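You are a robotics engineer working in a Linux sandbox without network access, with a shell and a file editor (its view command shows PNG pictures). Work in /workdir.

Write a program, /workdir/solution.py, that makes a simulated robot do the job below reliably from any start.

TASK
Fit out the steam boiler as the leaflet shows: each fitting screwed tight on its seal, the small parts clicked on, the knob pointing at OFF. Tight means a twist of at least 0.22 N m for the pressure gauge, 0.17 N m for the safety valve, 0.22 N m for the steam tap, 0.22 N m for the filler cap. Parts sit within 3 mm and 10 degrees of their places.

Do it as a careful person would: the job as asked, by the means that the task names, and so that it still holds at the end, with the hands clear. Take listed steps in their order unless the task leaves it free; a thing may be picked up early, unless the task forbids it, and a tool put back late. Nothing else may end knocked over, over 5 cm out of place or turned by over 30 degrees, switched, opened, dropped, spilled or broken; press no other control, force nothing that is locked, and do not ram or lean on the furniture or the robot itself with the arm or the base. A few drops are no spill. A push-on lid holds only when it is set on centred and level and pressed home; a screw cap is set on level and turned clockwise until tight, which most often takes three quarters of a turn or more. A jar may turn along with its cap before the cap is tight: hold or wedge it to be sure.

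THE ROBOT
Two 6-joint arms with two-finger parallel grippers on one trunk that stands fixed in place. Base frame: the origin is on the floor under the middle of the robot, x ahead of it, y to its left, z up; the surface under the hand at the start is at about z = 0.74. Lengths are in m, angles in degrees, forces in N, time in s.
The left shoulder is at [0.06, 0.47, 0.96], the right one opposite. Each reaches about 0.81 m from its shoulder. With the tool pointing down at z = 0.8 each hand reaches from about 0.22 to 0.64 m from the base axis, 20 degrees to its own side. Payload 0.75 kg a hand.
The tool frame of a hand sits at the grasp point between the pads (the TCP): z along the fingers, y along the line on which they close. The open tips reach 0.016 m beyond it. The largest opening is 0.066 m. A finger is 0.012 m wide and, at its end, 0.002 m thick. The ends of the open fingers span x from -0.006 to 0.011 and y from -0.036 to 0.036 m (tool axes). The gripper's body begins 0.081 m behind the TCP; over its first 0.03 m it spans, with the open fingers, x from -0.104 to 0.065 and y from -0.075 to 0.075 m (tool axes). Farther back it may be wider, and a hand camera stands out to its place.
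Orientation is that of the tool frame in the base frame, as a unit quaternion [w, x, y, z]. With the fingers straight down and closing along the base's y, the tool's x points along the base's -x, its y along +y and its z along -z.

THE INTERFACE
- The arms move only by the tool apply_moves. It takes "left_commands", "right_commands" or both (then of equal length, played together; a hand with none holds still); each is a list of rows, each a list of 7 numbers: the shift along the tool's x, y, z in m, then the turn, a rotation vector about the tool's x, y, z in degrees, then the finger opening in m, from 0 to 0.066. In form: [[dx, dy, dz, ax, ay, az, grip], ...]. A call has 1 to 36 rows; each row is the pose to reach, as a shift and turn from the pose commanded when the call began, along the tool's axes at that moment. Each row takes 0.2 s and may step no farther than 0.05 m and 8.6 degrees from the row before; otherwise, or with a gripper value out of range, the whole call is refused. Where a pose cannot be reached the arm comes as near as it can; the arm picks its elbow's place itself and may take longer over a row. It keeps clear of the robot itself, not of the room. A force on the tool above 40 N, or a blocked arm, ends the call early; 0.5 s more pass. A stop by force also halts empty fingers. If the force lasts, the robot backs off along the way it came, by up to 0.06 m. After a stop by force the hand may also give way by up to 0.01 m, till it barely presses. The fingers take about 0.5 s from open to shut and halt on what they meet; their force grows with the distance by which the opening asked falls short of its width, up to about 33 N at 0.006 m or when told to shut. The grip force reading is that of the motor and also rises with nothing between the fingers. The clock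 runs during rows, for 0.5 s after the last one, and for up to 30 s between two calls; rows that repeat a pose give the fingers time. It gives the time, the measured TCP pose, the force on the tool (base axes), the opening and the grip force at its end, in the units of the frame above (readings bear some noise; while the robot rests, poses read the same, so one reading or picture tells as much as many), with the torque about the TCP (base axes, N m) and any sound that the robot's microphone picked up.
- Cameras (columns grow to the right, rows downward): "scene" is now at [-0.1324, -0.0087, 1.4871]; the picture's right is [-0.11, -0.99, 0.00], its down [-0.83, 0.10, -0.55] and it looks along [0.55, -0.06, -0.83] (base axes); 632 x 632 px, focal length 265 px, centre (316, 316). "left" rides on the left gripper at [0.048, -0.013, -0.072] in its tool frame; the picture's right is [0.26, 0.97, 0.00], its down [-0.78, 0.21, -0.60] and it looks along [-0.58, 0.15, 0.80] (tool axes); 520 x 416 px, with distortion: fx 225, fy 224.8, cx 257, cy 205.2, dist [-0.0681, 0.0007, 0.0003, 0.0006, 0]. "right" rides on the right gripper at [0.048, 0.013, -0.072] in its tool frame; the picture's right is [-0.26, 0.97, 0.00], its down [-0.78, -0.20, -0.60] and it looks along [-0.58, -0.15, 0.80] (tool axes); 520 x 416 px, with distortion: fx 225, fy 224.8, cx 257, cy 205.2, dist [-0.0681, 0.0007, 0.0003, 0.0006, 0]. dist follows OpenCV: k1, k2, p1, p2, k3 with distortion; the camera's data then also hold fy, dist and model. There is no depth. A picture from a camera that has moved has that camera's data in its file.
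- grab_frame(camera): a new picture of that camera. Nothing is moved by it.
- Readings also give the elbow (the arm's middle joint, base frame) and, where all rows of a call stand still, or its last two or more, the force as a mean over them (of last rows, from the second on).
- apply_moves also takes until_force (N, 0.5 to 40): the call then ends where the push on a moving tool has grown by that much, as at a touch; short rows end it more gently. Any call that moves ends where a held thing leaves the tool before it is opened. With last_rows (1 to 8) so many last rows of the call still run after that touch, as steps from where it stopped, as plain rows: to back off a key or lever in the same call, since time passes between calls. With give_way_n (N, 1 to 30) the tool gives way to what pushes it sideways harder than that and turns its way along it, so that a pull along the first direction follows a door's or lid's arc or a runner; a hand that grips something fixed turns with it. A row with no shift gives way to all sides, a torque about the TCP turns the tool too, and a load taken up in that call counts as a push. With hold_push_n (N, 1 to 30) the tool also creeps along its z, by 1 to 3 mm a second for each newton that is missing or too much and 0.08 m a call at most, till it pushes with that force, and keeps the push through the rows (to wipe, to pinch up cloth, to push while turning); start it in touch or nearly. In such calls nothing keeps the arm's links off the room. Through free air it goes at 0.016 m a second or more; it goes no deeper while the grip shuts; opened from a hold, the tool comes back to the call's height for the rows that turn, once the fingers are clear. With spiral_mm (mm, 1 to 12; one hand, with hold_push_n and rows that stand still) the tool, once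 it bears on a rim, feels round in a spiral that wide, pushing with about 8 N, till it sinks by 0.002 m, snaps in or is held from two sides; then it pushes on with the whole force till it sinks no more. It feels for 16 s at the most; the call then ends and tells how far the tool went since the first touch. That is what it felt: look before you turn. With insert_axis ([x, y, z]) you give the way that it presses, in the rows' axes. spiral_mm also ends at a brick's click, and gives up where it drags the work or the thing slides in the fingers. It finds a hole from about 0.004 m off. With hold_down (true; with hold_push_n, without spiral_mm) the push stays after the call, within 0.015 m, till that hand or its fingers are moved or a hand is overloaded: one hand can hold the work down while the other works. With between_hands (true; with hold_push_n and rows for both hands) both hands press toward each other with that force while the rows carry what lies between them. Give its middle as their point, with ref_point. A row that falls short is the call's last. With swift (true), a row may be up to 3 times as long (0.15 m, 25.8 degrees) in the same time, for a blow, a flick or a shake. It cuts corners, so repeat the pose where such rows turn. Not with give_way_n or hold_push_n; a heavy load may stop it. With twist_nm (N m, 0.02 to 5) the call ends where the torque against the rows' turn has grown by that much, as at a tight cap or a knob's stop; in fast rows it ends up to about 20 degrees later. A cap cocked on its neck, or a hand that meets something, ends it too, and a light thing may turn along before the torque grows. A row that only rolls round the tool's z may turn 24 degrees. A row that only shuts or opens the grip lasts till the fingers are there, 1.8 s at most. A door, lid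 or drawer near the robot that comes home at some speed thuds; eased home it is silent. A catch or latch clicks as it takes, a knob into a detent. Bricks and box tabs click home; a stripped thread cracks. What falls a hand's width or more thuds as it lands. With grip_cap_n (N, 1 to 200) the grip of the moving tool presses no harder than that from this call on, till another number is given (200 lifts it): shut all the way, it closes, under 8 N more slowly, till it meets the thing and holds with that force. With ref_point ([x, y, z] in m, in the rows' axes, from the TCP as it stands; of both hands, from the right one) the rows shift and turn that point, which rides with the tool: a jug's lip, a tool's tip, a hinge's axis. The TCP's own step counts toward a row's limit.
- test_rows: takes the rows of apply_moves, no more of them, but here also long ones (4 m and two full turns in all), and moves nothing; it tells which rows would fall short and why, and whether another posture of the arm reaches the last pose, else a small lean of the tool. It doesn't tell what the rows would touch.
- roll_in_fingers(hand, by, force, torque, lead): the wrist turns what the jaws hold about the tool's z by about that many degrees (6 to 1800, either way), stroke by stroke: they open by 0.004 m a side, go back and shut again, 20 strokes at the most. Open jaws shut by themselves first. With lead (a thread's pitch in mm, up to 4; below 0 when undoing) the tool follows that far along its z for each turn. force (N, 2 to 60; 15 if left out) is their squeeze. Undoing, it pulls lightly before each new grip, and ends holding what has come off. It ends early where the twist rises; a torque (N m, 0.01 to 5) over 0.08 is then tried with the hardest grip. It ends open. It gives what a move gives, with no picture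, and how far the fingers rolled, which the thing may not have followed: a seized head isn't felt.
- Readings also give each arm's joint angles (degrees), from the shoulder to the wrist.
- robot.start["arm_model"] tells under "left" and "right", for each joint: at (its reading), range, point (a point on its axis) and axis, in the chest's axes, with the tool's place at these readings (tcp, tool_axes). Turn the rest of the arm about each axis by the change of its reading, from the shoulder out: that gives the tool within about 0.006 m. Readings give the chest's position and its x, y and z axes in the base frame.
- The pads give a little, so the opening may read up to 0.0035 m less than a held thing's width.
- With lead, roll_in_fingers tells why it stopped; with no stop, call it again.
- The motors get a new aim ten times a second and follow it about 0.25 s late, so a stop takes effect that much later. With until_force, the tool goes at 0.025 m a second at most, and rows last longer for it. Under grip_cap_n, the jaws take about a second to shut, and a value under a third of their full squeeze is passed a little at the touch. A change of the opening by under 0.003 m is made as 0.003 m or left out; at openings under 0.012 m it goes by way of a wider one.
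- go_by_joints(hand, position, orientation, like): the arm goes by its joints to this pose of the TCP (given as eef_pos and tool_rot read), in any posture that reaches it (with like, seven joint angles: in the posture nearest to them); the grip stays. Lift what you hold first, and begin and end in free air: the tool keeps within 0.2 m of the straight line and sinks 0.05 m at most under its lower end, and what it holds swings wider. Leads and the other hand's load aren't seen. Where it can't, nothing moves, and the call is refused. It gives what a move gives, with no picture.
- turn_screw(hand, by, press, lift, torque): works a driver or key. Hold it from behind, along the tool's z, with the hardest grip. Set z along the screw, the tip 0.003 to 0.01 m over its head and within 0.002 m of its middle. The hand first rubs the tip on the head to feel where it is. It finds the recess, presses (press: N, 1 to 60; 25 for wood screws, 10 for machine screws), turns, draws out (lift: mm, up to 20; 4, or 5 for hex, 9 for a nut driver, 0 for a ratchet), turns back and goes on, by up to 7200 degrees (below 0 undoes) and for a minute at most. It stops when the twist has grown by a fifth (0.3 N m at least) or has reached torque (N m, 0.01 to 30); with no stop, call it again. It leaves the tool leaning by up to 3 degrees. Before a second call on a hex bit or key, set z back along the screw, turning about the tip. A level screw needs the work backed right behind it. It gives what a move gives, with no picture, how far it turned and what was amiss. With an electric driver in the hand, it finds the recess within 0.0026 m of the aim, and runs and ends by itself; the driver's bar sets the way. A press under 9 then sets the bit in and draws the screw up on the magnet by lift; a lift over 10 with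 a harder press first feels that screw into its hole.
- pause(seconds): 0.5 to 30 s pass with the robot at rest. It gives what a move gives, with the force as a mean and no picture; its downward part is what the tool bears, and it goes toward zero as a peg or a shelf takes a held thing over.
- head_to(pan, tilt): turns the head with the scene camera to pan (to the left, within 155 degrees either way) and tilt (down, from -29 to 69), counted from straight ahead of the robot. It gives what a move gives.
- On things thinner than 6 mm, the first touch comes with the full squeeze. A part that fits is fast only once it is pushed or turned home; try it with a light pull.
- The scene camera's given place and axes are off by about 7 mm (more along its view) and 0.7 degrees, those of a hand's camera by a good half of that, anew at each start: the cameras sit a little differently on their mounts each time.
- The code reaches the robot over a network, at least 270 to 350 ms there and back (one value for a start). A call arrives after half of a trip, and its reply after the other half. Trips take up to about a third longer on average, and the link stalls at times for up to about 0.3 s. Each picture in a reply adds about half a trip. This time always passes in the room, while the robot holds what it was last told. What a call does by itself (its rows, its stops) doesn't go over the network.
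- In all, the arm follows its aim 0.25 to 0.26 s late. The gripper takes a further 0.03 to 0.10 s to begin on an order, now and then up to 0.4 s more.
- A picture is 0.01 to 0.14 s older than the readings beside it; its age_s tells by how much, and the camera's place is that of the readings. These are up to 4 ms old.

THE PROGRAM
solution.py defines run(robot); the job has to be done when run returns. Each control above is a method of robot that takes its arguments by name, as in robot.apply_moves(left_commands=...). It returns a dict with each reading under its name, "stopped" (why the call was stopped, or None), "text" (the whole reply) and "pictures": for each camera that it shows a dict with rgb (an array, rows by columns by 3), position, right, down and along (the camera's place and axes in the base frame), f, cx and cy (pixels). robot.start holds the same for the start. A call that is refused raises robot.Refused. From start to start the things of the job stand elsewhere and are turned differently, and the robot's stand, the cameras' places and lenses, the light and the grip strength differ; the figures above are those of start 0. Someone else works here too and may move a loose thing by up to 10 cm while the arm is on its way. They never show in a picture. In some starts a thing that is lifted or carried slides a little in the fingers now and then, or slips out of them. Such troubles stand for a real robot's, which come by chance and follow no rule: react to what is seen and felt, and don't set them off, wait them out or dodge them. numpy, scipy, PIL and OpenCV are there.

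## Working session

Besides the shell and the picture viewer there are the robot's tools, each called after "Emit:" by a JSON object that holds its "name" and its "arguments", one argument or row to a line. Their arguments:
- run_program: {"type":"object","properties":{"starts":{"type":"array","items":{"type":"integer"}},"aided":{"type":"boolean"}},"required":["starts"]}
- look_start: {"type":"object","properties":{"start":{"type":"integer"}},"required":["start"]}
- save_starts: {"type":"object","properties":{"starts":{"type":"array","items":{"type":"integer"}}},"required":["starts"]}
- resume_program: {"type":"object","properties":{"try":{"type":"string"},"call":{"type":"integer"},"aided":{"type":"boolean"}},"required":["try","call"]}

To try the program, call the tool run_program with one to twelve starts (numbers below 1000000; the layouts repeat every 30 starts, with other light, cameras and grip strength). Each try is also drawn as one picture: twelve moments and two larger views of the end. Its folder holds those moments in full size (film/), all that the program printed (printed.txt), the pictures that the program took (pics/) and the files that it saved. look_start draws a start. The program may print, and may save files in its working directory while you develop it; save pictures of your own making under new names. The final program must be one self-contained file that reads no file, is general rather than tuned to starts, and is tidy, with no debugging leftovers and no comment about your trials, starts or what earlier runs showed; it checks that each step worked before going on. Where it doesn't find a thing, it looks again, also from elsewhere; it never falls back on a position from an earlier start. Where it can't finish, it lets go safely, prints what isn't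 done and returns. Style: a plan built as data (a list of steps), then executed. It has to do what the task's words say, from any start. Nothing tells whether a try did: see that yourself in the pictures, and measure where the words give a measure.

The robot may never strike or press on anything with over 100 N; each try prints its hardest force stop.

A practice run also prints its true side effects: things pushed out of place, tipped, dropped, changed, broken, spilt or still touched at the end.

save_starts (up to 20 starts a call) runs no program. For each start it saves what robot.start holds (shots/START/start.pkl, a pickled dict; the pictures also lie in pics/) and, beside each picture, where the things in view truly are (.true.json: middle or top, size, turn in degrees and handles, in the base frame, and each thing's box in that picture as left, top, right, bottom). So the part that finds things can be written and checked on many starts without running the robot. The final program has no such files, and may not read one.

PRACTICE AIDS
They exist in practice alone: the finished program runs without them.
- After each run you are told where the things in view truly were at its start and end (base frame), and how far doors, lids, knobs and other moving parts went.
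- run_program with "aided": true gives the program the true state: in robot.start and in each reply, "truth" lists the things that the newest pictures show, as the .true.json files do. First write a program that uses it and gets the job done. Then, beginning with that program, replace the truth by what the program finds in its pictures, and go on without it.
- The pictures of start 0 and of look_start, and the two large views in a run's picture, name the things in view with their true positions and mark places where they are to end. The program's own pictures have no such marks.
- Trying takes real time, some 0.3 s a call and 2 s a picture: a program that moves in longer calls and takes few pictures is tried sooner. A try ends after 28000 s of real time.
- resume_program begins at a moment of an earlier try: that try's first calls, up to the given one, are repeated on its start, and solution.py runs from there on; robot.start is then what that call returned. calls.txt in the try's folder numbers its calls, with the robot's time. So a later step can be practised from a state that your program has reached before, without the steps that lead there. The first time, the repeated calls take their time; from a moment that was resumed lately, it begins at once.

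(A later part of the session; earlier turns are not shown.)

Emit:
{"name": "run_program", "arguments": {
  "starts": [37,60,61,64,65,69,70,71,74,76,78,79],
  "aided": true
}}

```text
start 37: the program ran to its end; ended at 475 s after 261 calls; force stops 0; side effects: none; picture: runs/073_start37/film.png
truly, at the start (base frame, m): blue seal middle [0.441, 0.448, 0.764], turned -54.0 degrees; red seal middle [0.482, 0.391, 0.764], turned -54.0 degrees; green seal middle [0.502, 0.492, 0.764], turned -54.0 degrees; black seal middle [0.543, 0.435, 0.764], turned -54.0 degrees; strainer middle [0.309, 0.444, 0.759], turned -17.0 degrees; pressure gauge middle [0.49, -0.227, 0.772], turned 36.0 degrees; safety valve middle [0.326, 0.063, 0.753], turned -97.0 degrees; steam tap middle [0.277, -0.228, 0.751], turned 92.0 degrees; filler cap middle [0.64, -0.113, 0.763], turned -146.0 degrees; red handwheel middle [0.393, -0.296, 0.748], turned -108.0 degrees; green lamp lens middle [0.572, 0.279, 0.748], turned -122.0 degrees; heat knob middle [0.275, -0.036, 0.75], turned -177.0 degrees; blue outlet stopper middle [0.47, -0.334, 0.75], turned -109.0 degrees; stopper stand middle [0.305, -0.105, 0.75], turned -90.0 degrees; fitting board middle [0.484, -0.169, 0.75], turned -90.0 degrees; seal board middle [0.494, 0.443, 0.754], turned -54.0 degrees
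truly, at the end (base frame, m): blue seal middle [0.441, 0.448, 0.764], turned -54.0 degrees; red seal middle [0.482, 0.391, 0.764], turned -54.0 degrees; green seal middle [0.495, 0.006, 0.847], turned -82.0 degrees; black seal middle [0.543, 0.435, 0.764], turned -54.0 degrees; strainer middle [0.309, 0.444, 0.759], turned -17.0 degrees; pressure gauge middle [0.49, -0.227, 0.772], turned 36.0 degrees; safety valve middle [0.326, 0.063, 0.753], turned -97.0 degrees; steam tap middle [0.277, -0.228, 0.751], turned 92.0 degrees; filler cap middle [0.64, -0.113, 0.763], turned -146.0 degrees; red handwheel middle [0.393, -0.296, 0.748], turned -108.0 degrees; red lamp lens middle [0.601, 0.075, 0.748], turned 77.0 degrees; heat knob middle [0.275, -0.036, 0.75], turned -177.0 degrees; blue outlet stopper middle [0.47, -0.334, 0.75], turned -109.0 degrees; seal board middle [0.494, 0.443, 0.754], turned -54.0 degrees; fitting board middle [0.484, -0.169, 0.75], turned -90.0 degrees; stopper stand middle [0.305, -0.105, 0.75], turned -90.0 degrees
END t475 cpu 48 c261

start 60: the program ran to its end; ended at 578 s after 292 calls; force stops 2, the hardest at 40 N; side effects: none; picture: runs/073_start60/film.png
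truly, at the start (base frame, m): blue seal middle [0.454, 0.379, 0.764], turned -118.0 degrees; red seal middle [0.421, 0.317, 0.764], turned -118.0 degrees; green seal middle [0.52, 0.344, 0.764], turned -118.0 degrees; black seal middle [0.488, 0.282, 0.764], turned -118.0 degrees; strainer middle [0.291, 0.23, 0.759], turned 105.0 degrees; pressure gauge middle [0.568, -0.437, 0.762], turned 49.0 degrees; safety valve middle [0.642, -0.298, 0.753], turned 118.0 degrees; steam tap middle [0.306, -0.402, 0.751], turned 27.0 degrees; filler cap middle [0.57, -0.311, 0.773], turned 96.0 degrees; red handwheel middle [0.374, -0.261, 0.748], turned -95.0 degrees; green lamp lens middle [0.317, -0.007, 0.748], turned -40.0 degrees; heat knob middle [0.69, -0.182, 0.75], turned -176.0 degrees; blue outlet stopper middle [0.388, -0.466, 0.75], turned -123.0 degrees; stopper stand middle [0.305, -0.205, 0.75], turned -90.0 degrees; seal board middle [0.473, 0.329, 0.754], turned -118.0 degrees; fitting board middle [0.5, -0.305, 0.75], turned -90.0 degrees
truly, at the end (base frame, m): blue seal middle [0.452, 0.378, 0.764], turned -118.0 degrees; red seal middle [0.42, 0.317, 0.764], turned -118.0 degrees; green seal middle [0.489, -0.086, 0.859], turned 44.0 degrees; black seal middle [0.487, 0.282, 0.764], turned -117.0 degrees; strainer middle [0.291, 0.23, 0.759], turned 105.0 degrees; pressure gauge middle [0.568, -0.437, 0.762], turned 49.0 degrees; safety valve middle [0.642, -0.298, 0.753], turned 118.0 degrees; steam tap middle [0.306, -0.402, 0.751], turned 27.0 degrees; filler cap middle [0.57, -0.311, 0.773], turned 96.0 degrees; red handwheel middle [0.374, -0.261, 0.748], turned -95.0 degrees; green lamp lens middle [0.317, -0.007, 0.748], turned -40.0 degrees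; heat knob middle [0.69, -0.182, 0.75], turned -176.0 degrees; blue outlet stopper middle [0.388, -0.466, 0.75], turned -123.0 degrees; seal board middle [0.471, 0.329, 0.754], turned -117.0 degrees; stopper stand middle [0.305, -0.205, 0.75], turned -90.0 degrees; fitting board middle [0.5, -0.305, 0.75], turned -90.0 degrees
END t578 cpu 91 c292 green seal FAILED

start 61: the program ran to its end; ended at 639 s after 398 calls; force stops 0; side effects: none; picture: runs/073_start61/film.png
truly, at the start (base frame, m): black seal middle [0.584, 0.378, 0.764], turned -89.0 degrees; strainer middle [0.413, 0.493, 0.759], turned 38.0 degrees; pressure gauge middle [0.33, -0.059, 0.762], turned 100.0 degrees; safety valve middle [0.553, -0.322, 0.762], turned -156.0 degrees; filler cap middle [0.459, -0.173, 0.763], turned 165.0 degrees; red handwheel middle [0.369, 0.024, 0.748], turned -173.0 degrees; red lamp lens middle [0.399, 0.274, 0.748], turned -76.0 degrees; green lamp lens middle [0.341, 0.134, 0.748], turned -123.0 degrees; heat knob middle [0.592, -0.402, 0.75], turned -164.0 degrees; blue outlet stopper middle [0.361, -0.346, 0.75], turned -136.0 degrees; stopper stand middle [0.355, -0.155, 0.75], turned -90.0 degrees
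truly, at the end (base frame, m): green seal middle [0.545, -0.045, 0.847], turned -92.0 degrees; black seal middle [0.584, 0.378, 0.764], turned -89.0 degrees; strainer middle [0.413, 0.493, 0.759], turned 38.0 degrees; pressure gauge middle [0.33, -0.059, 0.762], turned 100.0 degrees; safety valve middle [0.553, -0.322, 0.762], turned -156.0 degrees; filler cap middle [0.459, -0.173, 0.763], turned 165.0 degrees; red handwheel middle [0.369, 0.024, 0.748], turned -173.0 degrees; green lamp lens middle [0.341, 0.134, 0.748], turned -123.0 degrees; heat knob middle [0.592, -0.402, 0.75], turned -164.0 degrees; blue outlet stopper middle [0.361, -0.346, 0.75], turned -136.0 degrees; stopper stand middle [0.355, -0.155, 0.75], turned -90.0 degrees; seal board middle [0.548, 0.412, 0.754], turned -89.0 degrees
END t638 cpu 59 c398

start 64: the program ran to its end; ended at 596 s after 320 calls; force stops 1, the hardest at 40 N; side effects: none; picture: runs/073_start64/film.png
truly, at the start (base frame, m): blue seal middle [0.508, 0.372, 0.764], turned -58.0 degrees; red seal middle [0.545, 0.313, 0.764], turned -58.0 degrees; green seal middle [0.571, 0.413, 0.764], turned -58.0 degrees; black seal middle [0.609, 0.353, 0.764], turned -58.0 degrees; strainer middle [0.352, 0.346, 0.759], turned 160.0 degrees; safety valve middle [0.307, -0.347, 0.753], turned 113.0 degrees; steam tap middle [0.301, -0.278, 0.751], turned -166.0 degrees; filler cap middle [0.648, -0.114, 0.763], turned 159.0 degrees; red handwheel middle [0.414, -0.27, 0.748], turned 94.0 degrees; green lamp lens middle [0.324, 0.14, 0.748], turned -124.0 degrees; heat knob middle [0.337, -0.037, 0.75], turned -26.0 degrees; blue outlet stopper middle [0.516, -0.12, 0.75], turned -1.0 degrees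; stopper stand middle [0.355, -0.155, 0.75], turned -90.0 degrees; seal board middle [0.56, 0.364, 0.754], turned -58.0 degrees
truly, at the end (base frame, m): blue seal middle [0.508, 0.373, 0.764], turned -58.0 degrees; red seal middle [0.545, 0.313, 0.764], turned -58.0 degrees; green seal middle [0.545, -0.046, 0.847], turned -83.0 degrees; black seal middle [0.609, 0.353, 0.764], turned -58.0 degrees; strainer middle [0.352, 0.346, 0.759], turned 160.0 degrees; safety valve middle [0.307, -0.347, 0.753], turned 113.0 degrees; steam tap middle [0.301, -0.278, 0.751], turned -166.0 degrees; filler cap middle [0.648, -0.114, 0.763], turned 159.0 degrees; red handwheel middle [0.414, -0.27, 0.748], turned 94.0 degrees; green lamp lens middle [0.324, 0.14, 0.748], turned -124.0 degrees; heat knob middle [0.337, -0.037, 0.75], turned -26.0 degrees; blue outlet stopper middle [0.516, -0.12, 0.75], turned -1.0 degrees; seal board middle [0.56, 0.364, 0.754], turned -58.0 degrees; stopper stand middle [0.355, -0.155, 0.75], turned -90.0 degrees; fitting board middle [0.55, -0.255, 0.75], turned -90.0 degrees
END t596 cpu 62 c320

start 65: the program ran to its end; ended at 609 s after 336 calls; force stops 1, the hardest at 40 N; side effects: none; picture: runs/073_start65/film.png
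truly, at the start (base frame, m): blue seal middle [0.488, 0.408, 0.764], turned -101.0 degrees; red seal middle [0.475, 0.34, 0.764], turned -101.0 degrees; green seal middle [0.562, 0.394, 0.764], turned -101.0 degrees; black seal middle [0.549, 0.326, 0.764], turned -101.0 degrees; strainer middle [0.343, 0.398, 0.759], turned -115.0 degrees; pressure gauge middle [0.604, -0.074, 0.762], turned -105.0 degrees; safety valve middle [0.354, -0.378, 0.753], turned -91.0 degrees; steam tap middle [0.525, -0.177, 0.751], turned 84.0 degrees; filler cap middle [0.359, -0.439, 0.763], turned -54.0 degrees; red handwheel middle [0.306, -0.247, 0.748], turned 153.0 degrees; red lamp lens middle [0.296, 0.169, 0.748], turned 131.0 degrees; heat knob middle [0.724, -0.221, 0.75], turned 177.0 degrees; blue outlet stopper middle [0.383, -0.137, 0.75], turned 97.0 degrees; stopper stand middle [0.305, -0.155, 0.75], turned -90.0 degrees; fitting board middle [0.439, -0.294, 0.75], turned -81.0 degrees; seal board middle [0.521, 0.366, 0.754], turned -101.0 degrees
truly, at the end (base frame, m): blue seal middle [0.486, 0.409, 0.764], turned -100.0 degrees; red seal middle [0.474, 0.341, 0.764], turned -100.0 degrees; green seal middle [0.496, -0.044, 0.847], turned -112.0 degrees; black seal middle [0.548, 0.328, 0.764], turned -100.0 degrees; strainer middle [0.343, 0.398, 0.759], turned -115.0 degrees; pressure gauge middle [0.604, -0.074, 0.762], turned -105.0 degrees; safety valve middle [0.354, -0.378, 0.753], turned -91.0 degrees; steam tap middle [0.525, -0.177, 0.751], turned 84.0 degrees; filler cap middle [0.359, -0.439, 0.763], turned -54.0 degrees; red handwheel middle [0.306, -0.247, 0.748], turned 153.0 degrees; red lamp lens middle [0.296, 0.169, 0.748], turned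 131.0 degrees; heat knob middle [0.724, -0.221, 0.75], turned 177.0 degrees; blue outlet stopper middle [0.383, -0.137, 0.75], turned 97.0 degrees; fitting board middle [0.439, -0.294, 0.75], turned -81.0 degrees; seal board middle [0.519, 0.368, 0.754], turned -100.0 degrees; stopper stand middle [0.305, -0.155, 0.75], turned -90.0 degrees
END t609 cpu 61 c336

start 69: the program ran to its end; ended at 531 s after 278 calls; force stops 1, the hardest at 40 N; side effects: none; picture: runs/073_start69/film.png
truly, at the start (base frame, m): red seal middle [0.525, 0.375, 0.764], turned -107.0 degrees; black seal middle [0.597, 0.353, 0.764], turned -107.0 degrees; strainer middle [0.372, 0.312, 0.759], turned 167.0 degrees; pressure gauge middle [0.661, -0.211, 0.762], turned -45.0 degrees; safety valve middle [0.371, -0.292, 0.753], turned 14.0 degrees; steam tap middle [0.643, -0.147, 0.751], turned -45.0 degrees; filler cap middle [0.45, -0.418, 0.763], turned -107.0 degrees; red handwheel middle [0.421, -0.223, 0.748], turned 87.0 degrees; red lamp lens middle [0.307, 0.256, 0.748], turned 25.0 degrees; green lamp lens middle [0.352, 0.105, 0.748], turned -60.0 degrees; heat knob middle [0.636, -0.382, 0.75], turned -34.0 degrees; blue outlet stopper middle [0.379, -0.095, 0.75], turned -140.0 degrees; stopper stand middle [0.355, -0.155, 0.75], turned -90.0 degrees; seal board middle [0.574, 0.397, 0.754], turned -107.0 degrees; fitting board middle [0.55, -0.255, 0.75], turned -90.0 degrees
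truly, at the end (base frame, m): green seal middle [0.544, -0.045, 0.847], turned -77.0 degrees; black seal middle [0.597, 0.353, 0.764], turned -107.0 degrees; strainer middle [0.372, 0.312, 0.759], turned 167.0 degrees; pressure gauge middle [0.661, -0.211, 0.762], turned -45.0 degrees; safety valve middle [0.371, -0.292, 0.753], turned 14.0 degrees; steam tap middle [0.643, -0.147, 0.751], turned -45.0 degrees; filler cap middle [0.45, -0.418, 0.763], turned -107.0 degrees; red handwheel middle [0.421, -0.223, 0.748], turned 87.0 degrees; red lamp lens middle [0.307, 0.256, 0.748], turned 25.0 degrees; green lamp lens middle [0.352, 0.105, 0.748], turned -60.0 degrees; heat knob middle [0.636, -0.382, 0.75], turned -34.0 degrees; blue outlet stopper middle [0.379, -0.095, 0.75], turned -140.0 degrees; stopper stand middle [0.355, -0.155, 0.75], turned -90.0 degrees; seal board middle [0.574, 0.397, 0.754], turned -107.0 degrees; fitting board middle [0.55, -0.255, 0.75], turned -90.0 degrees
END t531 cpu 55 c278

start 70: the program ran to its end; ended at 473 s after 263 calls; force stops 0; side effects: none; picture: runs/073_start70/film.png
truly, at the start (base frame, m): red seal middle [0.502, 0.353, 0.764], turned -61.0 degrees; green seal middle [0.534, 0.45, 0.764], turned -61.0 degrees; black seal middle [0.568, 0.389, 0.764], turned -61.0 degrees; strainer middle [0.369, 0.337, 0.759], turned -24.0 degrees; pressure gauge middle [0.592, 0.012, 0.762], turned -103.0 degrees; safety valve middle [0.572, -0.233, 0.752], turned 31.0 degrees; steam tap middle [0.469, -0.135, 0.751], turned -77.0 degrees; filler cap middle [0.573, -0.137, 0.763], turned 34.0 degrees; red handwheel middle [0.374, -0.155, 0.748], turned 66.0 degrees; green lamp lens middle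 [0.27, 0.321, 0.748], turned -57.0 degrees; heat knob middle [0.311, -0.331, 0.75], turned -123.0 degrees; blue outlet stopper middle [0.301, -0.256, 0.75], turned -141.0 degrees; stopper stand middle [0.305, -0.155, 0.75], turned -90.0 degrees; seal board middle [0.52, 0.403, 0.754], turned -61.0 degrees; fitting board middle [0.476, -0.292, 0.75], turned -78.0 degrees; leaflet middle [0.754, 0.072, 0.873], turned -87.0 degrees
truly, at the end (base frame, m): blue seal middle [0.467, 0.413, 0.764], turned -61.0 degrees; green seal middle [0.533, 0.45, 0.764], turned -61.0 degrees; black seal middle [0.403, 0.156, 0.847], turned -177.0 degrees; strainer middle [0.369, 0.337, 0.759], turned -24.0 degrees; pressure gauge middle [0.592, 0.012, 0.762], turned -103.0 degrees; safety valve middle [0.572, -0.233, 0.752], turned 31.0 degrees; steam tap middle [0.469, -0.135, 0.751], turned -77.0 degrees; filler cap middle [0.573, -0.137, 0.763], turned 34.0 degrees; red handwheel middle [0.374, -0.155, 0.748], turned 66.0 degrees; green lamp lens middle [0.27, 0.321, 0.748], turned -57.0 degrees; heat knob middle [0.311, -0.331, 0.75], turned -123.0 degrees; blue outlet stopper middle [0.301, -0.256, 0.75], turned -141.0 degrees; seal board middle [0.519, 0.402, 0.754], turned -61.0 degrees; fitting board middle [0.476, -0.292, 0.75], turned -78.0 degrees; stopper stand middle [0.305, -0.155, 0.75], turned -90.0 degrees
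END t473 cpu 51 c263

start 71: the program ran to its end; ended at 495 s after 241 calls; force stops 0; side effects: none; picture: runs/073_start71/film.png
truly, at the start (base frame, m): blue seal middle [0.332, 0.28, 0.764], turned -68.0 degrees; red seal middle [0.358, 0.215, 0.764], turned -68.0 degrees; green seal middle [0.401, 0.308, 0.764], turned -68.0 degrees; black seal middle [0.428, 0.243, 0.764], turned -68.0 degrees; strainer middle [0.606, 0.095, 0.759], turned -137.0 degrees; pressure gauge middle [0.291, -0.201, 0.762], turned 163.0 degrees; safety valve middle [0.649, -0.309, 0.752], turned 117.0 degrees; steam tap middle [0.602, -0.109, 0.751], turned 167.0 degrees; filler cap middle [0.499, -0.331, 0.773], turned -127.0 degrees; red handwheel middle [0.298, -0.054, 0.748], turned -152.0 degrees; red lamp lens middle [0.329, 0.086, 0.748], turned -65.0 degrees; green lamp lens middle [0.287, 0.066, 0.748], turned 62.0 degrees; heat knob middle [0.331, -0.369, 0.75], turned -18.0 degrees; blue outlet stopper middle [0.318, -0.441, 0.75], turned -138.0 degrees; stopper stand middle [0.305, -0.305, 0.75], turned -90.0 degrees; seal board middle [0.382, 0.262, 0.754], turned -68.0 degrees
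truly, at the end (base frame, m): blue seal middle [0.579, 0.434, 0.764], turned -178.0 degrees; red seal middle [0.51, 0.433, 0.764], turned -178.0 degrees; green seal middle [0.581, 0.359, 0.764], turned -179.0 degrees; black seal middle [0.509, 0.35, 0.765], turned -173.0 degrees; strainer middle [0.606, 0.095, 0.759], turned -137.0 degrees; pressure gauge middle [0.291, -0.201, 0.762], turned 163.0 degrees; safety valve middle [0.649, -0.309, 0.752], turned 117.0 degrees; filler cap middle [0.499, -0.331, 0.773], turned -127.0 degrees; red handwheel middle [0.298, -0.054, 0.748], turned -152.0 degrees; red lamp lens middle [0.329, 0.086, 0.748], turned -65.0 degrees; green lamp lens middle [0.287, 0.066, 0.748], turned 62.0 degrees; heat knob middle [0.331, -0.369, 0.75], turned -18.0 degrees; blue outlet stopper middle [0.318, -0.441, 0.75], turned -138.0 degrees; stopper stand middle [0.305, -0.305, 0.75], turned -90.0 degrees; fitting board middle [0.488, -0.421, 0.75], turned -67.0 degrees; seal board middle [0.546, 0.393, 0.754], turned -179.0 degrees
END t495 cpu 75 c241 black seal FAILED

start 74: the program ran to its end; ended at 575 s after 290 calls; force stops 0; side effects: none; picture: runs/073_start74/film.png
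truly, at the start (base frame, m): blue seal middle [0.483, 0.463, 0.764], turned -63.0 degrees; red seal middle [0.515, 0.4, 0.764], turned -63.0 degrees; green seal middle [0.55, 0.497, 0.764], turned -63.0 degrees; black seal middle [0.582, 0.434, 0.764], turned -63.0 degrees; strainer middle [0.305, 0.284, 0.759], turned 25.0 degrees; pressure gauge middle [0.594, -0.116, 0.772], turned -124.0 degrees; safety valve middle [0.4, -0.085, 0.752], turned -14.0 degrees; steam tap middle [0.44, -0.318, 0.751], turned -168.0 degrees; filler cap middle [0.6, 0.007, 0.763], turned 81.0 degrees; red handwheel middle [0.315, -0.243, 0.748], turned 25.0 degrees; red lamp lens middle [0.449, 0.318, 0.748], turned 90.0 degrees; heat knob middle [0.285, -0.033, 0.75], turned 53.0 degrees; blue outlet stopper middle [0.377, -0.059, 0.75], turned -77.0 degrees; stopper stand middle [0.305, -0.105, 0.75], turned -90.0 degrees; fitting board middle [0.526, -0.185, 0.75], turned -86.0 degrees; seal board middle [0.535, 0.45, 0.754], turned -63.0 degrees
truly, at the end (base frame, m): blue seal middle [0.48, 0.466, 0.764], turned -66.0 degrees; red seal middle [0.509, 0.402, 0.764], turned -66.0 degrees; green seal middle [0.297, 0.036, 0.742], turned -79.0 degrees; black seal middle [0.578, 0.433, 0.764], turned -66.0 degrees; strainer middle [0.305, 0.284, 0.759], turned 25.0 degrees; pressure gauge middle [0.594, -0.116, 0.772], turned -124.0 degrees; safety valve middle [0.455, -0.426, 0.753], turned 109.0 degrees; steam tap middle [0.44, -0.318, 0.751], turned -168.0 degrees; filler cap middle [0.6, 0.007, 0.763], turned 81.0 degrees; red handwheel middle [0.315, -0.243, 0.748], turned 25.0 degrees; red lamp lens middle [0.449, 0.318, 0.748], turned 90.0 degrees; heat knob middle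 [0.369, -0.372, 0.75], turned -90.0 degrees; blue outlet stopper middle [0.376, -0.059, 0.75], turned -76.0 degrees; seal board middle [0.531, 0.45, 0.754], turned -66.0 degrees; stopper stand middle [0.305, -0.105, 0.75], turned -90.0 degrees
END t575 cpu 76 c290 green seal FAILED

start 76: the program ran to its end; ended at 528 s after 291 calls; force stops 0; side effects: none; picture: runs/073_start76/film.png
truly, at the start (base frame, m): blue seal middle [0.472, 0.359, 0.764], turned -99.0 degrees; red seal middle [0.461, 0.289, 0.764], turned -99.0 degrees; green seal middle [0.546, 0.347, 0.764], turned -99.0 degrees; black seal middle [0.535, 0.278, 0.764], turned -99.0 degrees; strainer middle [0.361, 0.238, 0.759], turned 127.0 degrees; pressure gauge middle [0.437, -0.251, 0.762], turned -163.0 degrees; safety valve middle [0.313, -0.238, 0.753], turned 29.0 degrees; filler cap middle [0.649, -0.16, 0.773], turned 72.0 degrees; red handwheel middle [0.329, 0.016, 0.748], turned 164.0 degrees; red lamp lens middle [0.361, 0.524, 0.748], turned -179.0 degrees; green lamp lens middle [0.663, 0.428, 0.748], turned -5.0 degrees; heat knob middle [0.348, -0.323, 0.75], turned -92.0 degrees; blue outlet stopper middle [0.374, 0.117, 0.75], turned 136.0 degrees; stopper stand middle [0.355, -0.155, 0.75], turned -90.0 degrees; fitting board middle [0.594, -0.232, 0.75], turned -91.0 degrees; seal board middle [0.506, 0.318, 0.754], turned -99.0 degrees
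truly, at the end (base frame, m): red seal middle [0.462, 0.289, 0.764], turned -99.0 degrees; green seal middle [0.552, 0.339, 0.763], turned -117.0 degrees; black seal middle [0.536, 0.277, 0.764], turned -99.0 degrees; strainer middle [0.361, 0.238, 0.759], turned 127.0 degrees; pressure gauge middle [0.437, -0.251, 0.762], turned -163.0 degrees; safety valve middle [0.313, -0.238, 0.753], turned 29.0 degrees; filler cap middle [0.649, -0.16, 0.773], turned 72.0 degrees; red handwheel middle [0.329, 0.016, 0.748], turned 164.0 degrees; green lamp lens middle [0.663, 0.428, 0.748], turned -5.0 degrees; heat knob middle [0.348, -0.323, 0.75], turned -92.0 degrees; blue outlet stopper middle [0.374, 0.117, 0.75], turned 136.0 degrees; seal board middle [0.508, 0.317, 0.754], turned -99.0 degrees; stopper stand middle [0.355, -0.155, 0.75], turned -90.0 degrees
END t528 cpu 61 c291 green seal FAILED

start 78: the program ran to its end; ended at 576 s after 329 calls; force stops 1, the hardest at 40 N; side effects: none; picture: runs/073_start78/film.png
truly, at the start (base frame, m): blue seal middle [0.505, 0.262, 0.764], turned -88.0 degrees; red seal middle [0.508, 0.192, 0.764], turned -88.0 degrees; green seal middle [0.58, 0.265, 0.764], turned -88.0 degrees; black seal middle [0.583, 0.195, 0.764], turned -88.0 degrees; strainer middle [0.569, 0.416, 0.759], turned 15.0 degrees; pressure gauge middle [0.646, -0.15, 0.762], turned 100.0 degrees; safety valve middle [0.677, -0.371, 0.753], turned 173.0 degrees; steam tap middle [0.38, -0.545, 0.751], turned -77.0 degrees; filler cap middle [0.618, -0.483, 0.768], turned -130.0 degrees; red handwheel middle [0.35, -0.213, 0.748], turned -151.0 degrees; red lamp lens middle [0.349, 0.289, 0.748], turned -160.0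 degrees; green lamp lens middle [0.591, 0.09, 0.748], turned 150.0 degrees; heat knob middle [0.34, -0.402, 0.75], turned 17.0 degrees; blue outlet stopper middle [0.552, -0.564, 0.75], turned 7.0 degrees; seal board middle [0.547, 0.229, 0.754], turned -88.0 degrees; stopper stand middle [0.355, -0.305, 0.75], turned -90.0 degrees
truly, at the end (base frame, m): blue seal middle [0.505, 0.267, 0.764], turned -92.0 degrees; red seal middle [0.503, 0.197, 0.764], turned -92.0 degrees; green seal middle [0.546, -0.194, 0.847], turned -91.0 degrees; black seal middle [0.578, 0.195, 0.764], turned -92.0 degrees; strainer middle [0.569, 0.416, 0.759], turned 15.0 degrees; pressure gauge middle [0.646, -0.15, 0.762], turned 100.0 degrees; safety valve middle [0.677, -0.371, 0.753], turned 173.0 degrees; steam tap middle [0.38, -0.545, 0.751], turned -77.0 degrees; filler cap middle [0.618, -0.483, 0.768], turned -130.0 degrees; red handwheel middle [0.35, -0.213, 0.748], turned -151.0 degrees; red lamp lens middle [0.349, 0.289, 0.748], turned -160.0 degrees; green lamp lens middle [0.591, 0.09, 0.748], turned 150.0 degrees; heat knob middle [0.34, -0.402, 0.75], turned 17.0 degrees; blue outlet stopper middle [0.552, -0.564, 0.75], turned 7.0 degrees; stopper stand middle [0.355, -0.305, 0.75], turned -90.0 degrees; fitting board middle [0.532, -0.389, 0.75], turned -81.0 degrees
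END t576 cpu 52 c329

start 79: the program ran to its end; ended at 479 s after 240 calls; force stops 0; side effects: none; picture: runs/073_start79/film.png
truly, at the start (base frame, m): blue seal middle [0.46, 0.4, 0.764], turned -90.0 degrees; red seal middle [0.46, 0.33, 0.764], turned -90.0 degrees; green seal middle [0.535, 0.4, 0.764], turned -90.0 degrees; black seal middle [0.535, 0.33, 0.764], turned -90.0 degrees; strainer middle [0.348, 0.356, 0.759], turned -2.0 degrees; pressure gauge middle [0.291, 0.05, 0.762], turned -156.0 degrees; safety valve middle [0.629, -0.188, 0.753], turned -87.0 degrees; steam tap middle [0.411, -0.326, 0.754], turned -17.0 degrees; filler cap middle [0.4, -0.199, 0.768], turned -25.0 degrees; red handwheel middle [0.304, -0.227, 0.748], turned -54.0 degrees; red lamp lens middle [0.455, 0.521, 0.748], turned 139.0 degrees; heat knob middle [0.27, -0.366, 0.75], turned 110.0 degrees; blue outlet stopper middle [0.295, 0.17, 0.75], turned -167.0 degrees; stopper stand middle [0.305, -0.155, 0.75], turned -90.0 degrees; seal board middle [0.5, 0.365, 0.754], turned -90.0 degrees; fitting board middle [0.506, -0.269, 0.75], turned -85.0 degrees
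truly, at the end (base frame, m): blue seal middle [0.46, 0.4, 0.764], turned -90.0 degrees; red seal middle [0.46, 0.33, 0.764], turned -90.0 degrees; green seal middle [0.491, -0.049, 0.858], turned -59.0 degrees; black seal middle [0.535, 0.33, 0.764], turned -90.0 degrees; strainer middle [0.348, 0.356, 0.759], turned -2.0 degrees; pressure gauge middle [0.331, 0.461, 0.762], turned -33.0 degrees; safety valve middle [0.629, -0.188, 0.753], turned -87.0 degrees; steam tap middle [0.411, -0.326, 0.754], turned -17.0 degrees; filler cap middle [0.4, -0.199, 0.768], turned -25.0 degrees; red handwheel middle [0.304, -0.227, 0.748], turned -54.0 degrees; red lamp lens middle [0.455, 0.521, 0.748], turned 139.0 degrees; heat knob middle [0.27, -0.366, 0.75], turned 110.0 degrees; blue outlet stopper middle [0.324, 0.04, 0.75], turned 26.0 degrees; seal board middle [0.5, 0.365, 0.754], turned -90.0 degrees; fitting board middle [0.506, -0.269, 0.75], turned -85.0 degrees; stopper stand middle [0.305, -0.155, 0.75], turned -90.0 degrees
END t478 cpu 65 c240 green seal FAILED
```

```bash
cd /workdir && ls runs | tail -15 && wc -l src/*.py && wc -l runs/073_start*/trace.txt && cat dev/e31.py
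```

```text
072_start76
072_start78
072_start79
073_start37
073_start60
073_start61
073_start64
073_start65
073_start69
073_start70
073_start71
073_start74
073_start76
073_start78
073_start79
   109 src/a_geometry.py
   299 src/b_arm.py
   132 src/c_space.py
   137 src/d_solids.py
   211 src/e_vision.py
   190 src/f_things.py
   340 src/g_world.py
   102 src/h_moves.py
   175 src/i_grasps.py
   297 src/j_hands.py
   253 src/k_mates.py
    25 src/l_plan.py
    15 src/m_run.py
  2285 total
   29 runs/073_start37/trace.txt
   39 runs/073_start60/trace.txt
   40 runs/073_start61/trace.txt
   37 runs/073_start64/trace.txt
   37 runs/073_start65/trace.txt
   33 runs/073_start69/trace.txt
   27 runs/073_start70/trace.txt
   24 runs/073_start71/trace.txt
   32 runs/073_start74/trace.txt
   31 runs/073_start76/trace.txt
   36 runs/073_start78/trace.txt
   30 runs/073_start79/trace.txt
  395 total
def main(robot):
    global TRIES;TRIES=3
    W=fresh(robot);k=int(abs(robot.start['left_eef_pos'][0])*1e4)
    name=['black seal','green seal','green seal'][k%3];th=W.things[name];CUR[0]=name;black=name[0]=='b'
    inner,outer=(19.8,25.8) if black else (9.05,15.05);chord=np.sqrt(inner**2-HALF_TIP**2)
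    def attempt(f):
        try: f();return True
        except Trouble as t:
            print('TROUBLE',t);W.find(th,[th.centre]+W.clear_hands());return False
    def spot():
        x,y=W.free_spots(th,W.bulks([th]))[1 if black else 0];return W.by_spin(th,th.resting(0,x,y,TABLE),range(24),W.bulks([th]),True)
    for th.misses in range(4):
        if attempt(lambda:W.set_down(*W.bring(th,spot()))): break
    th.misses=0;keep=list(th.holds);side=0 if black else 1
    trials=[Hold(0.2,2*outer-s,3,leans=l,loose=True) for s,l in ([(3,(0,8)),(8,(0,8)),(14,(0,8))] if black else [(3,(0,8)),(6,(0,8)),(3,(22,23)),(6,(22,23))])]
    for h in trials:
        if robot.time>480: break
        th.holds=[h];c=W.taking_costs(th,th.T,W.bulks([th]));c[1-side]=np.inf;print('-- width %.1f'%(h.width*1e3))
        if np.isinf(c.min()): continue
        g=W.grasp_at(th.holds,np.unravel_index(c.argmin(),c.shape));T=th.resting(0,*th.T[:2,3],TABLE);T=unspun(T,th.T)
        attempt(lambda:(W.take(th,g),W.set_down(g.arm,T)))
    th.holds=[[Hold(0.2,2*outer-(8 if black else 4.5),3,leans=(0,55),loose=True)],[Hold(1.2,outer-chord,3,aside=(outer+chord)/2,leans=(0,55))]][k//3%2]
    simple(W,[name],plan=FITTING[:2])
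```

```bash
cd /workdir && cat src/j_hands.py
```

```text
# ---------------------------------------------------------------------------- taking and setting down


def unspun(T, like):
    """T turned about its own axis to be as near as it can to another pose."""
    return T @ rot('z', heading(T[:3, :3].T @ like[:3, 0]))


def on_boiler(site, height):
    """The pose, in the boiler's frame, of an upright thing on a site with its lower end that high (mm)."""
    return shift(*np.array([*SITES[site], height]) * MM)


class Handler(Planner):
    """Takes things, carries them and sets them down, looking before and after."""

    def set_grip(self, arm, width, force=200):
        arm.grip = width
        arm.command([arm.aim], wait=1, grip_cap_n=force)

    def shut(self, arm, thing, hold, force):
        self.set_grip(arm, 0, force)
        if abs(arm.width + 0.0015 - hold.width) > 0.0045:
            raise Trouble(f'the fingers missed the {thing.name}')

    def slide(self, arm, T, pace=0.3):
        arm.insist(arm.slide(T, pace=pace))

    def rise(self, arm, height=HOVER, pace=0.3):
        self.slide(arm, arm.tool_at(lifted(arm, arm.q, height)), pace)

    def hover(self, arm, T, opening):
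        """Brings an empty hand to just above a tool pose."""
        arm.grip = arm.spread = opening
        self.go(arm, arm.joints_for(above(T, HOVER)))

    def merit(self, thing, T, view, outlines, shape=None):
        """How well a fit is borne out by edges and colours."""
        backdrop, T = Backdrop(view, self.bodies(view, [thing])), inverse(self.camera(view)) @ T
        return agreement(outlines) + 0.3 * backdrop.overlap(shape or thing.shape, T[None])[0]

    def refit(self, thing, T, views, doubt):
        """Fits a thing that is close to T, whichever way its spout or its mark points."""
        T, outlines = self.refine(thing, T, views, doubt, reaches=(8, 6, 4, 3, 2, 2))
        if thing.period == 360:
            return self.refine(thing, self.best_spin(thing, T, views, thing.shape), views, doubt, reaches=(4, 2))
        return T, outlines

    def confirm(self, thing, views):
        """Refits a resting thing to close views of it."""
        doubt = self.rest_doubt(thing, thing.T, 0.003, 4) * [1, 1, 1, 1.5, 1.5, 1, 1]
        T, outlines = self.refit(thing, thing.T, views, doubt)
        merit = self.merit(thing, T, views[-1], outlines)
        if merit < 0.5:
            wider = self.try_at(thing, thing.T, [Backdrop(view, self.bodies(view, [thing])) for view in views])
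            merit, T = wider if wider[0] > merit + 0.05 else (merit, T)
        if merit < FAINT:
            raise Trouble(f'the {thing.name} is not where it was')
        thing.T = T

    def take(self, thing, grasp):
        arm, hold, planned, views = grasp.arm, grasp.hold, thing.T, []
        self.hover(arm, planned @ grasp.tool, hold.opening(0.007))
        for height in (0.016, 0.008):
            views.append(self.look(arm))
            self.confirm(thing, views)
            target = (unspun(thing.T, planned) if hold.any_spin else thing.T) @ grasp.tool
            if norm(gap(target, planned @ grasp.tool)[3:]) > 35:
                raise Trouble(f'the {thing.name} lies otherwise than it seemed')
            self.slide(arm, above(target, height), 0.1)
        arm.home_in(target, grasp.point, (0.6 if hold.loose else 0.8) * MM)
        if 0 < hold.low < MM:
            arm.inch(arm.error(target, grasp.point), 2 * MM, grasp.point)
        if hold.loose:
            self.set_grip(arm, hold.width + 0.004)
            self.set_grip(arm, hold.width - 0.5 * MM * (thing.misses % 3))
            if arm.width > hold.width + 0.004:
                raise Trouble(f'the fingers met something beside the {thing.name}')
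        else:
            self.shut(arm, thing, hold, thing.squeeze)
        in_hand = inverse(arm.tool) @ thing.T
        off_centre = (apply(in_hand, hold.middle) - apply(inverse(grasp.tool), hold.middle))[1]
        arm.held, arm.grasp, arm.in_hand = thing, grasp, shift(y=-off_centre) @ in_hand
        if hold.loose:
            arm.ease_up(7 * MM, grasp.point)
        self.rise(arm, pace=0.12)
        view = self.look(arm)
        try:
            self.check_hand(arm, view)
        except Trouble:
            self.confirm(thing, [view])
            arm.held = None
            raise Trouble(f'the {thing.name} has stayed where it was') from None

    def check_hand(self, arm, view):
        """Measures how the held thing sits between the fingers."""
        thing, back, guess, pivot = arm.held, inverse(arm.mount), arm.in_hand, arm.grasp.hold.middle
        doubt = np.array([2 * MM, 0.5 * MM, 2 * MM, 1.5, 5, 1.5, 4])
        shapes, fits = [thing.shape], []
        if arm.cradling:
            most = np.ptp(thing.shape.corners[:, 0]) - arm.width
            shapes = [thing.shape.squashed(guess[1, :3], max(0, most - less * MM)) for less in (0, 1.2, 2.4, 3.6)]
        for shape in shapes:
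            target = (view, shape, lambda x: back @ vary(guess, pivot, x), self.bodies(view, [thing]))
            x, _, outlines = fit([target], np.diag(doubt) ** 2, reaches=(9, 7, 5, 3, 2, 2))
            T = vary(guess, pivot, x)
            fits.append((self.merit(thing, arm.tool @ T, view, outlines, shape), T))
        merit, T = max(fits, key=lambda found: found[0])
        if merit < (0.5 if arm.cradling else 0.15):
            raise Trouble(f'the {thing.name} is not seen in the hand')
        arm.in_hand = view.in_hand = T

    def let_go(self, arm):
        thing = arm.held
        thing.T, arm.held = arm.tool @ arm.in_hand, None
        self.set_grip(arm, arm.grasp.hold.opening(0.004), thing.squeeze)
        self.rise(arm)

    def landing(self, arm, place):
        """The tool pose that sets the held thing at a place, as nearly so as leaves the hand room and reach."""
        thing, planned, bulks = arm.held, place @ arm.grasp.tool, self.bulks()
        slip, pivot = gap(place @ inverse(arm.in_hand), planned), apply(planned, arm.grasp.point)
        for share in (1, 0.6, 0.3, 0):
            T = nudge(planned, slip * share * [0, 0, 0, 1, 1, 1], pivot)
            T = pose(apply(place, thing.middle) - apply(T @ arm.in_hand, thing.middle)) @ T
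            tips = apply(T, hand_balls(arm.width)[:6, :3] * np.array([[[1, 1, 1]], [[1, -1, 1]]]))[..., 2].min()
            T = above(T, TABLE - min(thing.lowest(T @ arm.in_hand) + 0.5 * MM, tips))
            if clearance(T, hand_balls(arm.width + 0.008), bulks)[0] > MM and slack(arm.joints_for(T)) > -3:
                break
        return T

    def set_down(self, arm, place, looking=True):
        """Sets the held thing on the table."""
        thing = arm.held
        self.go(arm, arm.joints_for(above(self.landing(arm, place), HOVER)))
        if looking:
            self.check_hand(arm, self.look(arm))
        target = self.landing(arm, place)
        try:
            self.slide(arm, above(target, 0.01), 0.15)
            arm.sink(target, apply(arm.in_hand, thing.middle))
        except Trouble:
            if arm.held.lowest(arm.tool @ arm.in_hand) > TABLE + 0.025:
                raise
            arm.relax()
        self.let_go(arm)
        thing.T = pose((thing.centre - apply(place, thing.middle)) * [1, 1, 0]) @ place
        if looking:
            self.confirm(thing, [self.look(arm)])

    def bring(self, thing, goals):
        """Gets a thing into a hand that suits one of the goals, which are poses with the costs of the grasps there;
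        returns that arm and that pose."""
        self.dislodge(thing)
        for _ in range(5):
            cost, grasp, place, final = self.plan_transfer(thing, goals, self.bulks([thing]))
            if np.isinf(cost):
                raise Trouble(f'no hand can bring the {thing.name} to its place')
            self.take(thing, grasp)
            if final:
                return grasp.arm, place
            self.set_down(grasp.arm, place)
        raise Trouble(f'the {thing.name} does not come to lie well')

    def move_aside(self, thing):
        self.dislodge(thing)
        self.set_down(*self.bring(thing, self.stops(thing, self.bulks(), True, thing.tilts[:1])))

    def takeable(self, thing):
        return thing.T is not None and not thing.fitted \
            and self.taking_costs(thing, thing.T, self.bulks([thing])).min() < TAKEABLE

    def shove(self, thing, shove):
        arm, planned, end = shove.pusher.arm, thing.centre, shove.pusher.end
        arm.grip = 0
        self.go(arm, arm.joints_for(above(shove.tool, HOVER)))
        view = self.look(arm)
        if arm.held is not None:
            self.check_hand(arm, view)
            end = pusher(arm, arm.held, arm.in_hand).end
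        with suppress(Trouble):  # the pusher may hide the thing
            self.confirm(thing, [view])
        start = pose((thing.centre - planned) * [1, 1, 0]) @ shove.tool @ pose(shove.pusher.end - end)
        self.slide(arm, above(start, 0.015), 0.1)
        arm.sink(start, end)
        self.slide(arm, pose(shove.way * SHOVE) @ start, 0.05)
        self.slide(arm, pose(shove.way * (SHOVE - 0.01) + UP * HOVER) @ start, 0.15)
        self.find(thing, [thing.centre + shove.way * (SHOVE - 0.01)], [self.look(arm)])

    def dislodge(self, thing):
        """Shoves a thing that no hand can take till one can: with the fingertips, or else with a long part as a rake.
        Parts that are in the way of that are moved aside."""
        shoves = 0
        while not self.takeable(thing):
            bulks, shoves = self.bulks([thing]), shoves + 1
            escapes = self.escapes(thing, bulks)
            shove = min((self.plan_shove(pusher(arm, arm.held, arm.in_hand), thing, escapes, bulks)
                         for arm in self.arms.values()), key=lambda shove: shove.cost)
            if shove.pusher and shoves < 16:
                self.shove(thing, shove)
            elif self.taking_costs(thing, thing.T, bulks).min() < np.inf:
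                break
            elif shoves >= 16 or not self.get_help(thing, escapes):
                raise Trouble(f'no hand can get at the {thing.name}')
        if shoves:
            self.clear_hands()

    def get_help(self, thing, escapes):
        """Takes a rake with which the thing can be shoved, or else moves its nearest neighbour aside."""
        self.clear_hands()
        for rake in (self.things[name] for name in RAKES):
            if self.takeable(rake):
                goals = [(rake.T, self.rake_costs(rake, thing, escapes, self.bulks([thing, rake])))]
                if self.plan_transfer(rake, goals, self.bulks([rake]))[0] < np.inf:
                    return self.bring(rake, goals)
        for other in sorted(self.placed([thing]), key=lambda other: norm(other.centre - thing.centre)):
            if norm(other.centre - thing.centre) < 0.2 and other.holds and not on_peg(other, other.T) and self.takeable(other):
                self.move_aside(other)
                return True
        return False

    def clear_hands(self):
        """Gets the hands empty and up in free air; returns the places where what they held may be."""
        places = []
        for arm in self.arms.values():
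            thing, low = arm.held, arm.tool[2, 3] < 0.98
            if low or thing is not None:
                arm.relax()
            if thing is not None:
                places.append(apply(arm.tool @ arm.in_hand, thing.middle))
                arm.held = thing if arm.width > 0.002 else None
            if arm.held is None and arm.grip < arm.spread:
                self.set_grip(arm, arm.spread)
            if low and not arm.slide(arm.tool_at(lifted(arm, arm.q, HOVER)), pace=0.12):
                arm.relax()
                arm.held = None
                self.set_grip(arm, arm.spread)
                self.rise(arm, pace=0.12)
            if arm.held is not None:
                cost, place = min(((costs[arm.grasp.index], T) for T, costs in self.stops(thing, self.bulks(), True)),
                                  key=lambda stop: stop[0])
                self.set_down(arm, place if np.isfinite(cost) else thing.T, looking=False)
                places.append(thing.centre)
            if arm.tool[2, 3] < 0.96:
                self.travel(arm, lifted(arm, arm.q, 0.08), None)
        return places

    def boiler_seen(self, view, site):
        """The boiler's pose as this one view shows it, which holds for small moves of that arm."""
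        guess, back, centre = self.boiler, inverse(self.camera(view)), np.r_[SITES[site], 0] * MM
        doubt, others = np.diag([1.5 * MM] * 3 + [0.5] * 3 + [0.01]) ** 2, self.boiler_target(view)[3]

        def place(x):
            return back @ vary(guess, centre, x)

        x = fit([(view, BOILER_MARKS, place, others + [(BOILER_CASE, back @ guess)])], doubt, reaches=(7, 5, 3, 2))[0]
        return vary(guess, centre, fit([(view, BOILER, place, others)], doubt, x, (2, 2))[0])

    def sight(self, arm, site, rest):
        """Looks at the held thing and the boiler; returns the tool pose that puts the thing at a pose on a site."""
        view = self.look(arm)
        self.check_hand(arm, view)
        target = self.boiler_seen(view, site) @ rest @ inverse(arm.in_hand)
        if clearance(target, hand_balls(arm.width), self.bulks())[0] < -3 * MM or slack(arm.joints_for(target)) < -6:
            raise Trouble(f'the {arm.held.name} sits badly in the hand')
        return target

    def line_up(self, arm, site, rest, entry):
        """Brings the held thing over a site, its lower end just above the entry; returns the tool pose at which
        it would rest there in a pose given in the boiler's frame."""
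        clear = entry - arm.held.lowest(rest)
        self.go(arm, arm.joints_for(above(self.boiler @ rest @ inverse(arm.in_hand), clear + 0.03)))
        for tries in range(4):
            for height, across in ((14, 3), (4, 1.5), (3, 0.45)):
                target = self.sight(arm, site, rest)
                arm.home_in(above(target, clear + height * MM), arm.in_hand[:3, 3], across * MM)
            if norm(arm.error(target, arm.in_hand[:3, 3])[:2]) < (0.7 + 0.3 * tries) * MM:
                return target
            self.rise(arm, 0.022)
        raise Trouble(f'the {arm.held.name} does not come into line')

    def inspect(self, arm, thing, site):
        """Looks for a thing at each height at which it may be on its site; returns its pose from that site."""
        view = self.look(arm)
        seen = self.boiler_seen(view, site) @ inverse(self.boiler)
        doubt, best = np.array([0.8 * MM, 0.8 * MM, 2.5 * MM, 4, 4, 0.1, 8]), (0.0, None)
        for start in sorted(thing.haunts, key=lambda T: abs(T[2, 3] - thing.T[2, 3])):
            if best[0] < SURE or thing.name in PEG_SEATS:
                T, outlines = self.refit(thing, seen @ unspun(start, thing.T), [view], doubt)
                best = max(best, (self.merit(thing, T, view, outlines), T), key=lambda found: found[0])
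        merit, T = best
        if merit < FAINT:
            raise Trouble(f'the {thing.name} is not seen on its site')
        thing.T = inverse(seen) @ T
        return inverse(self.boiler @ on_boiler(site, 0)) @ thing.T
```

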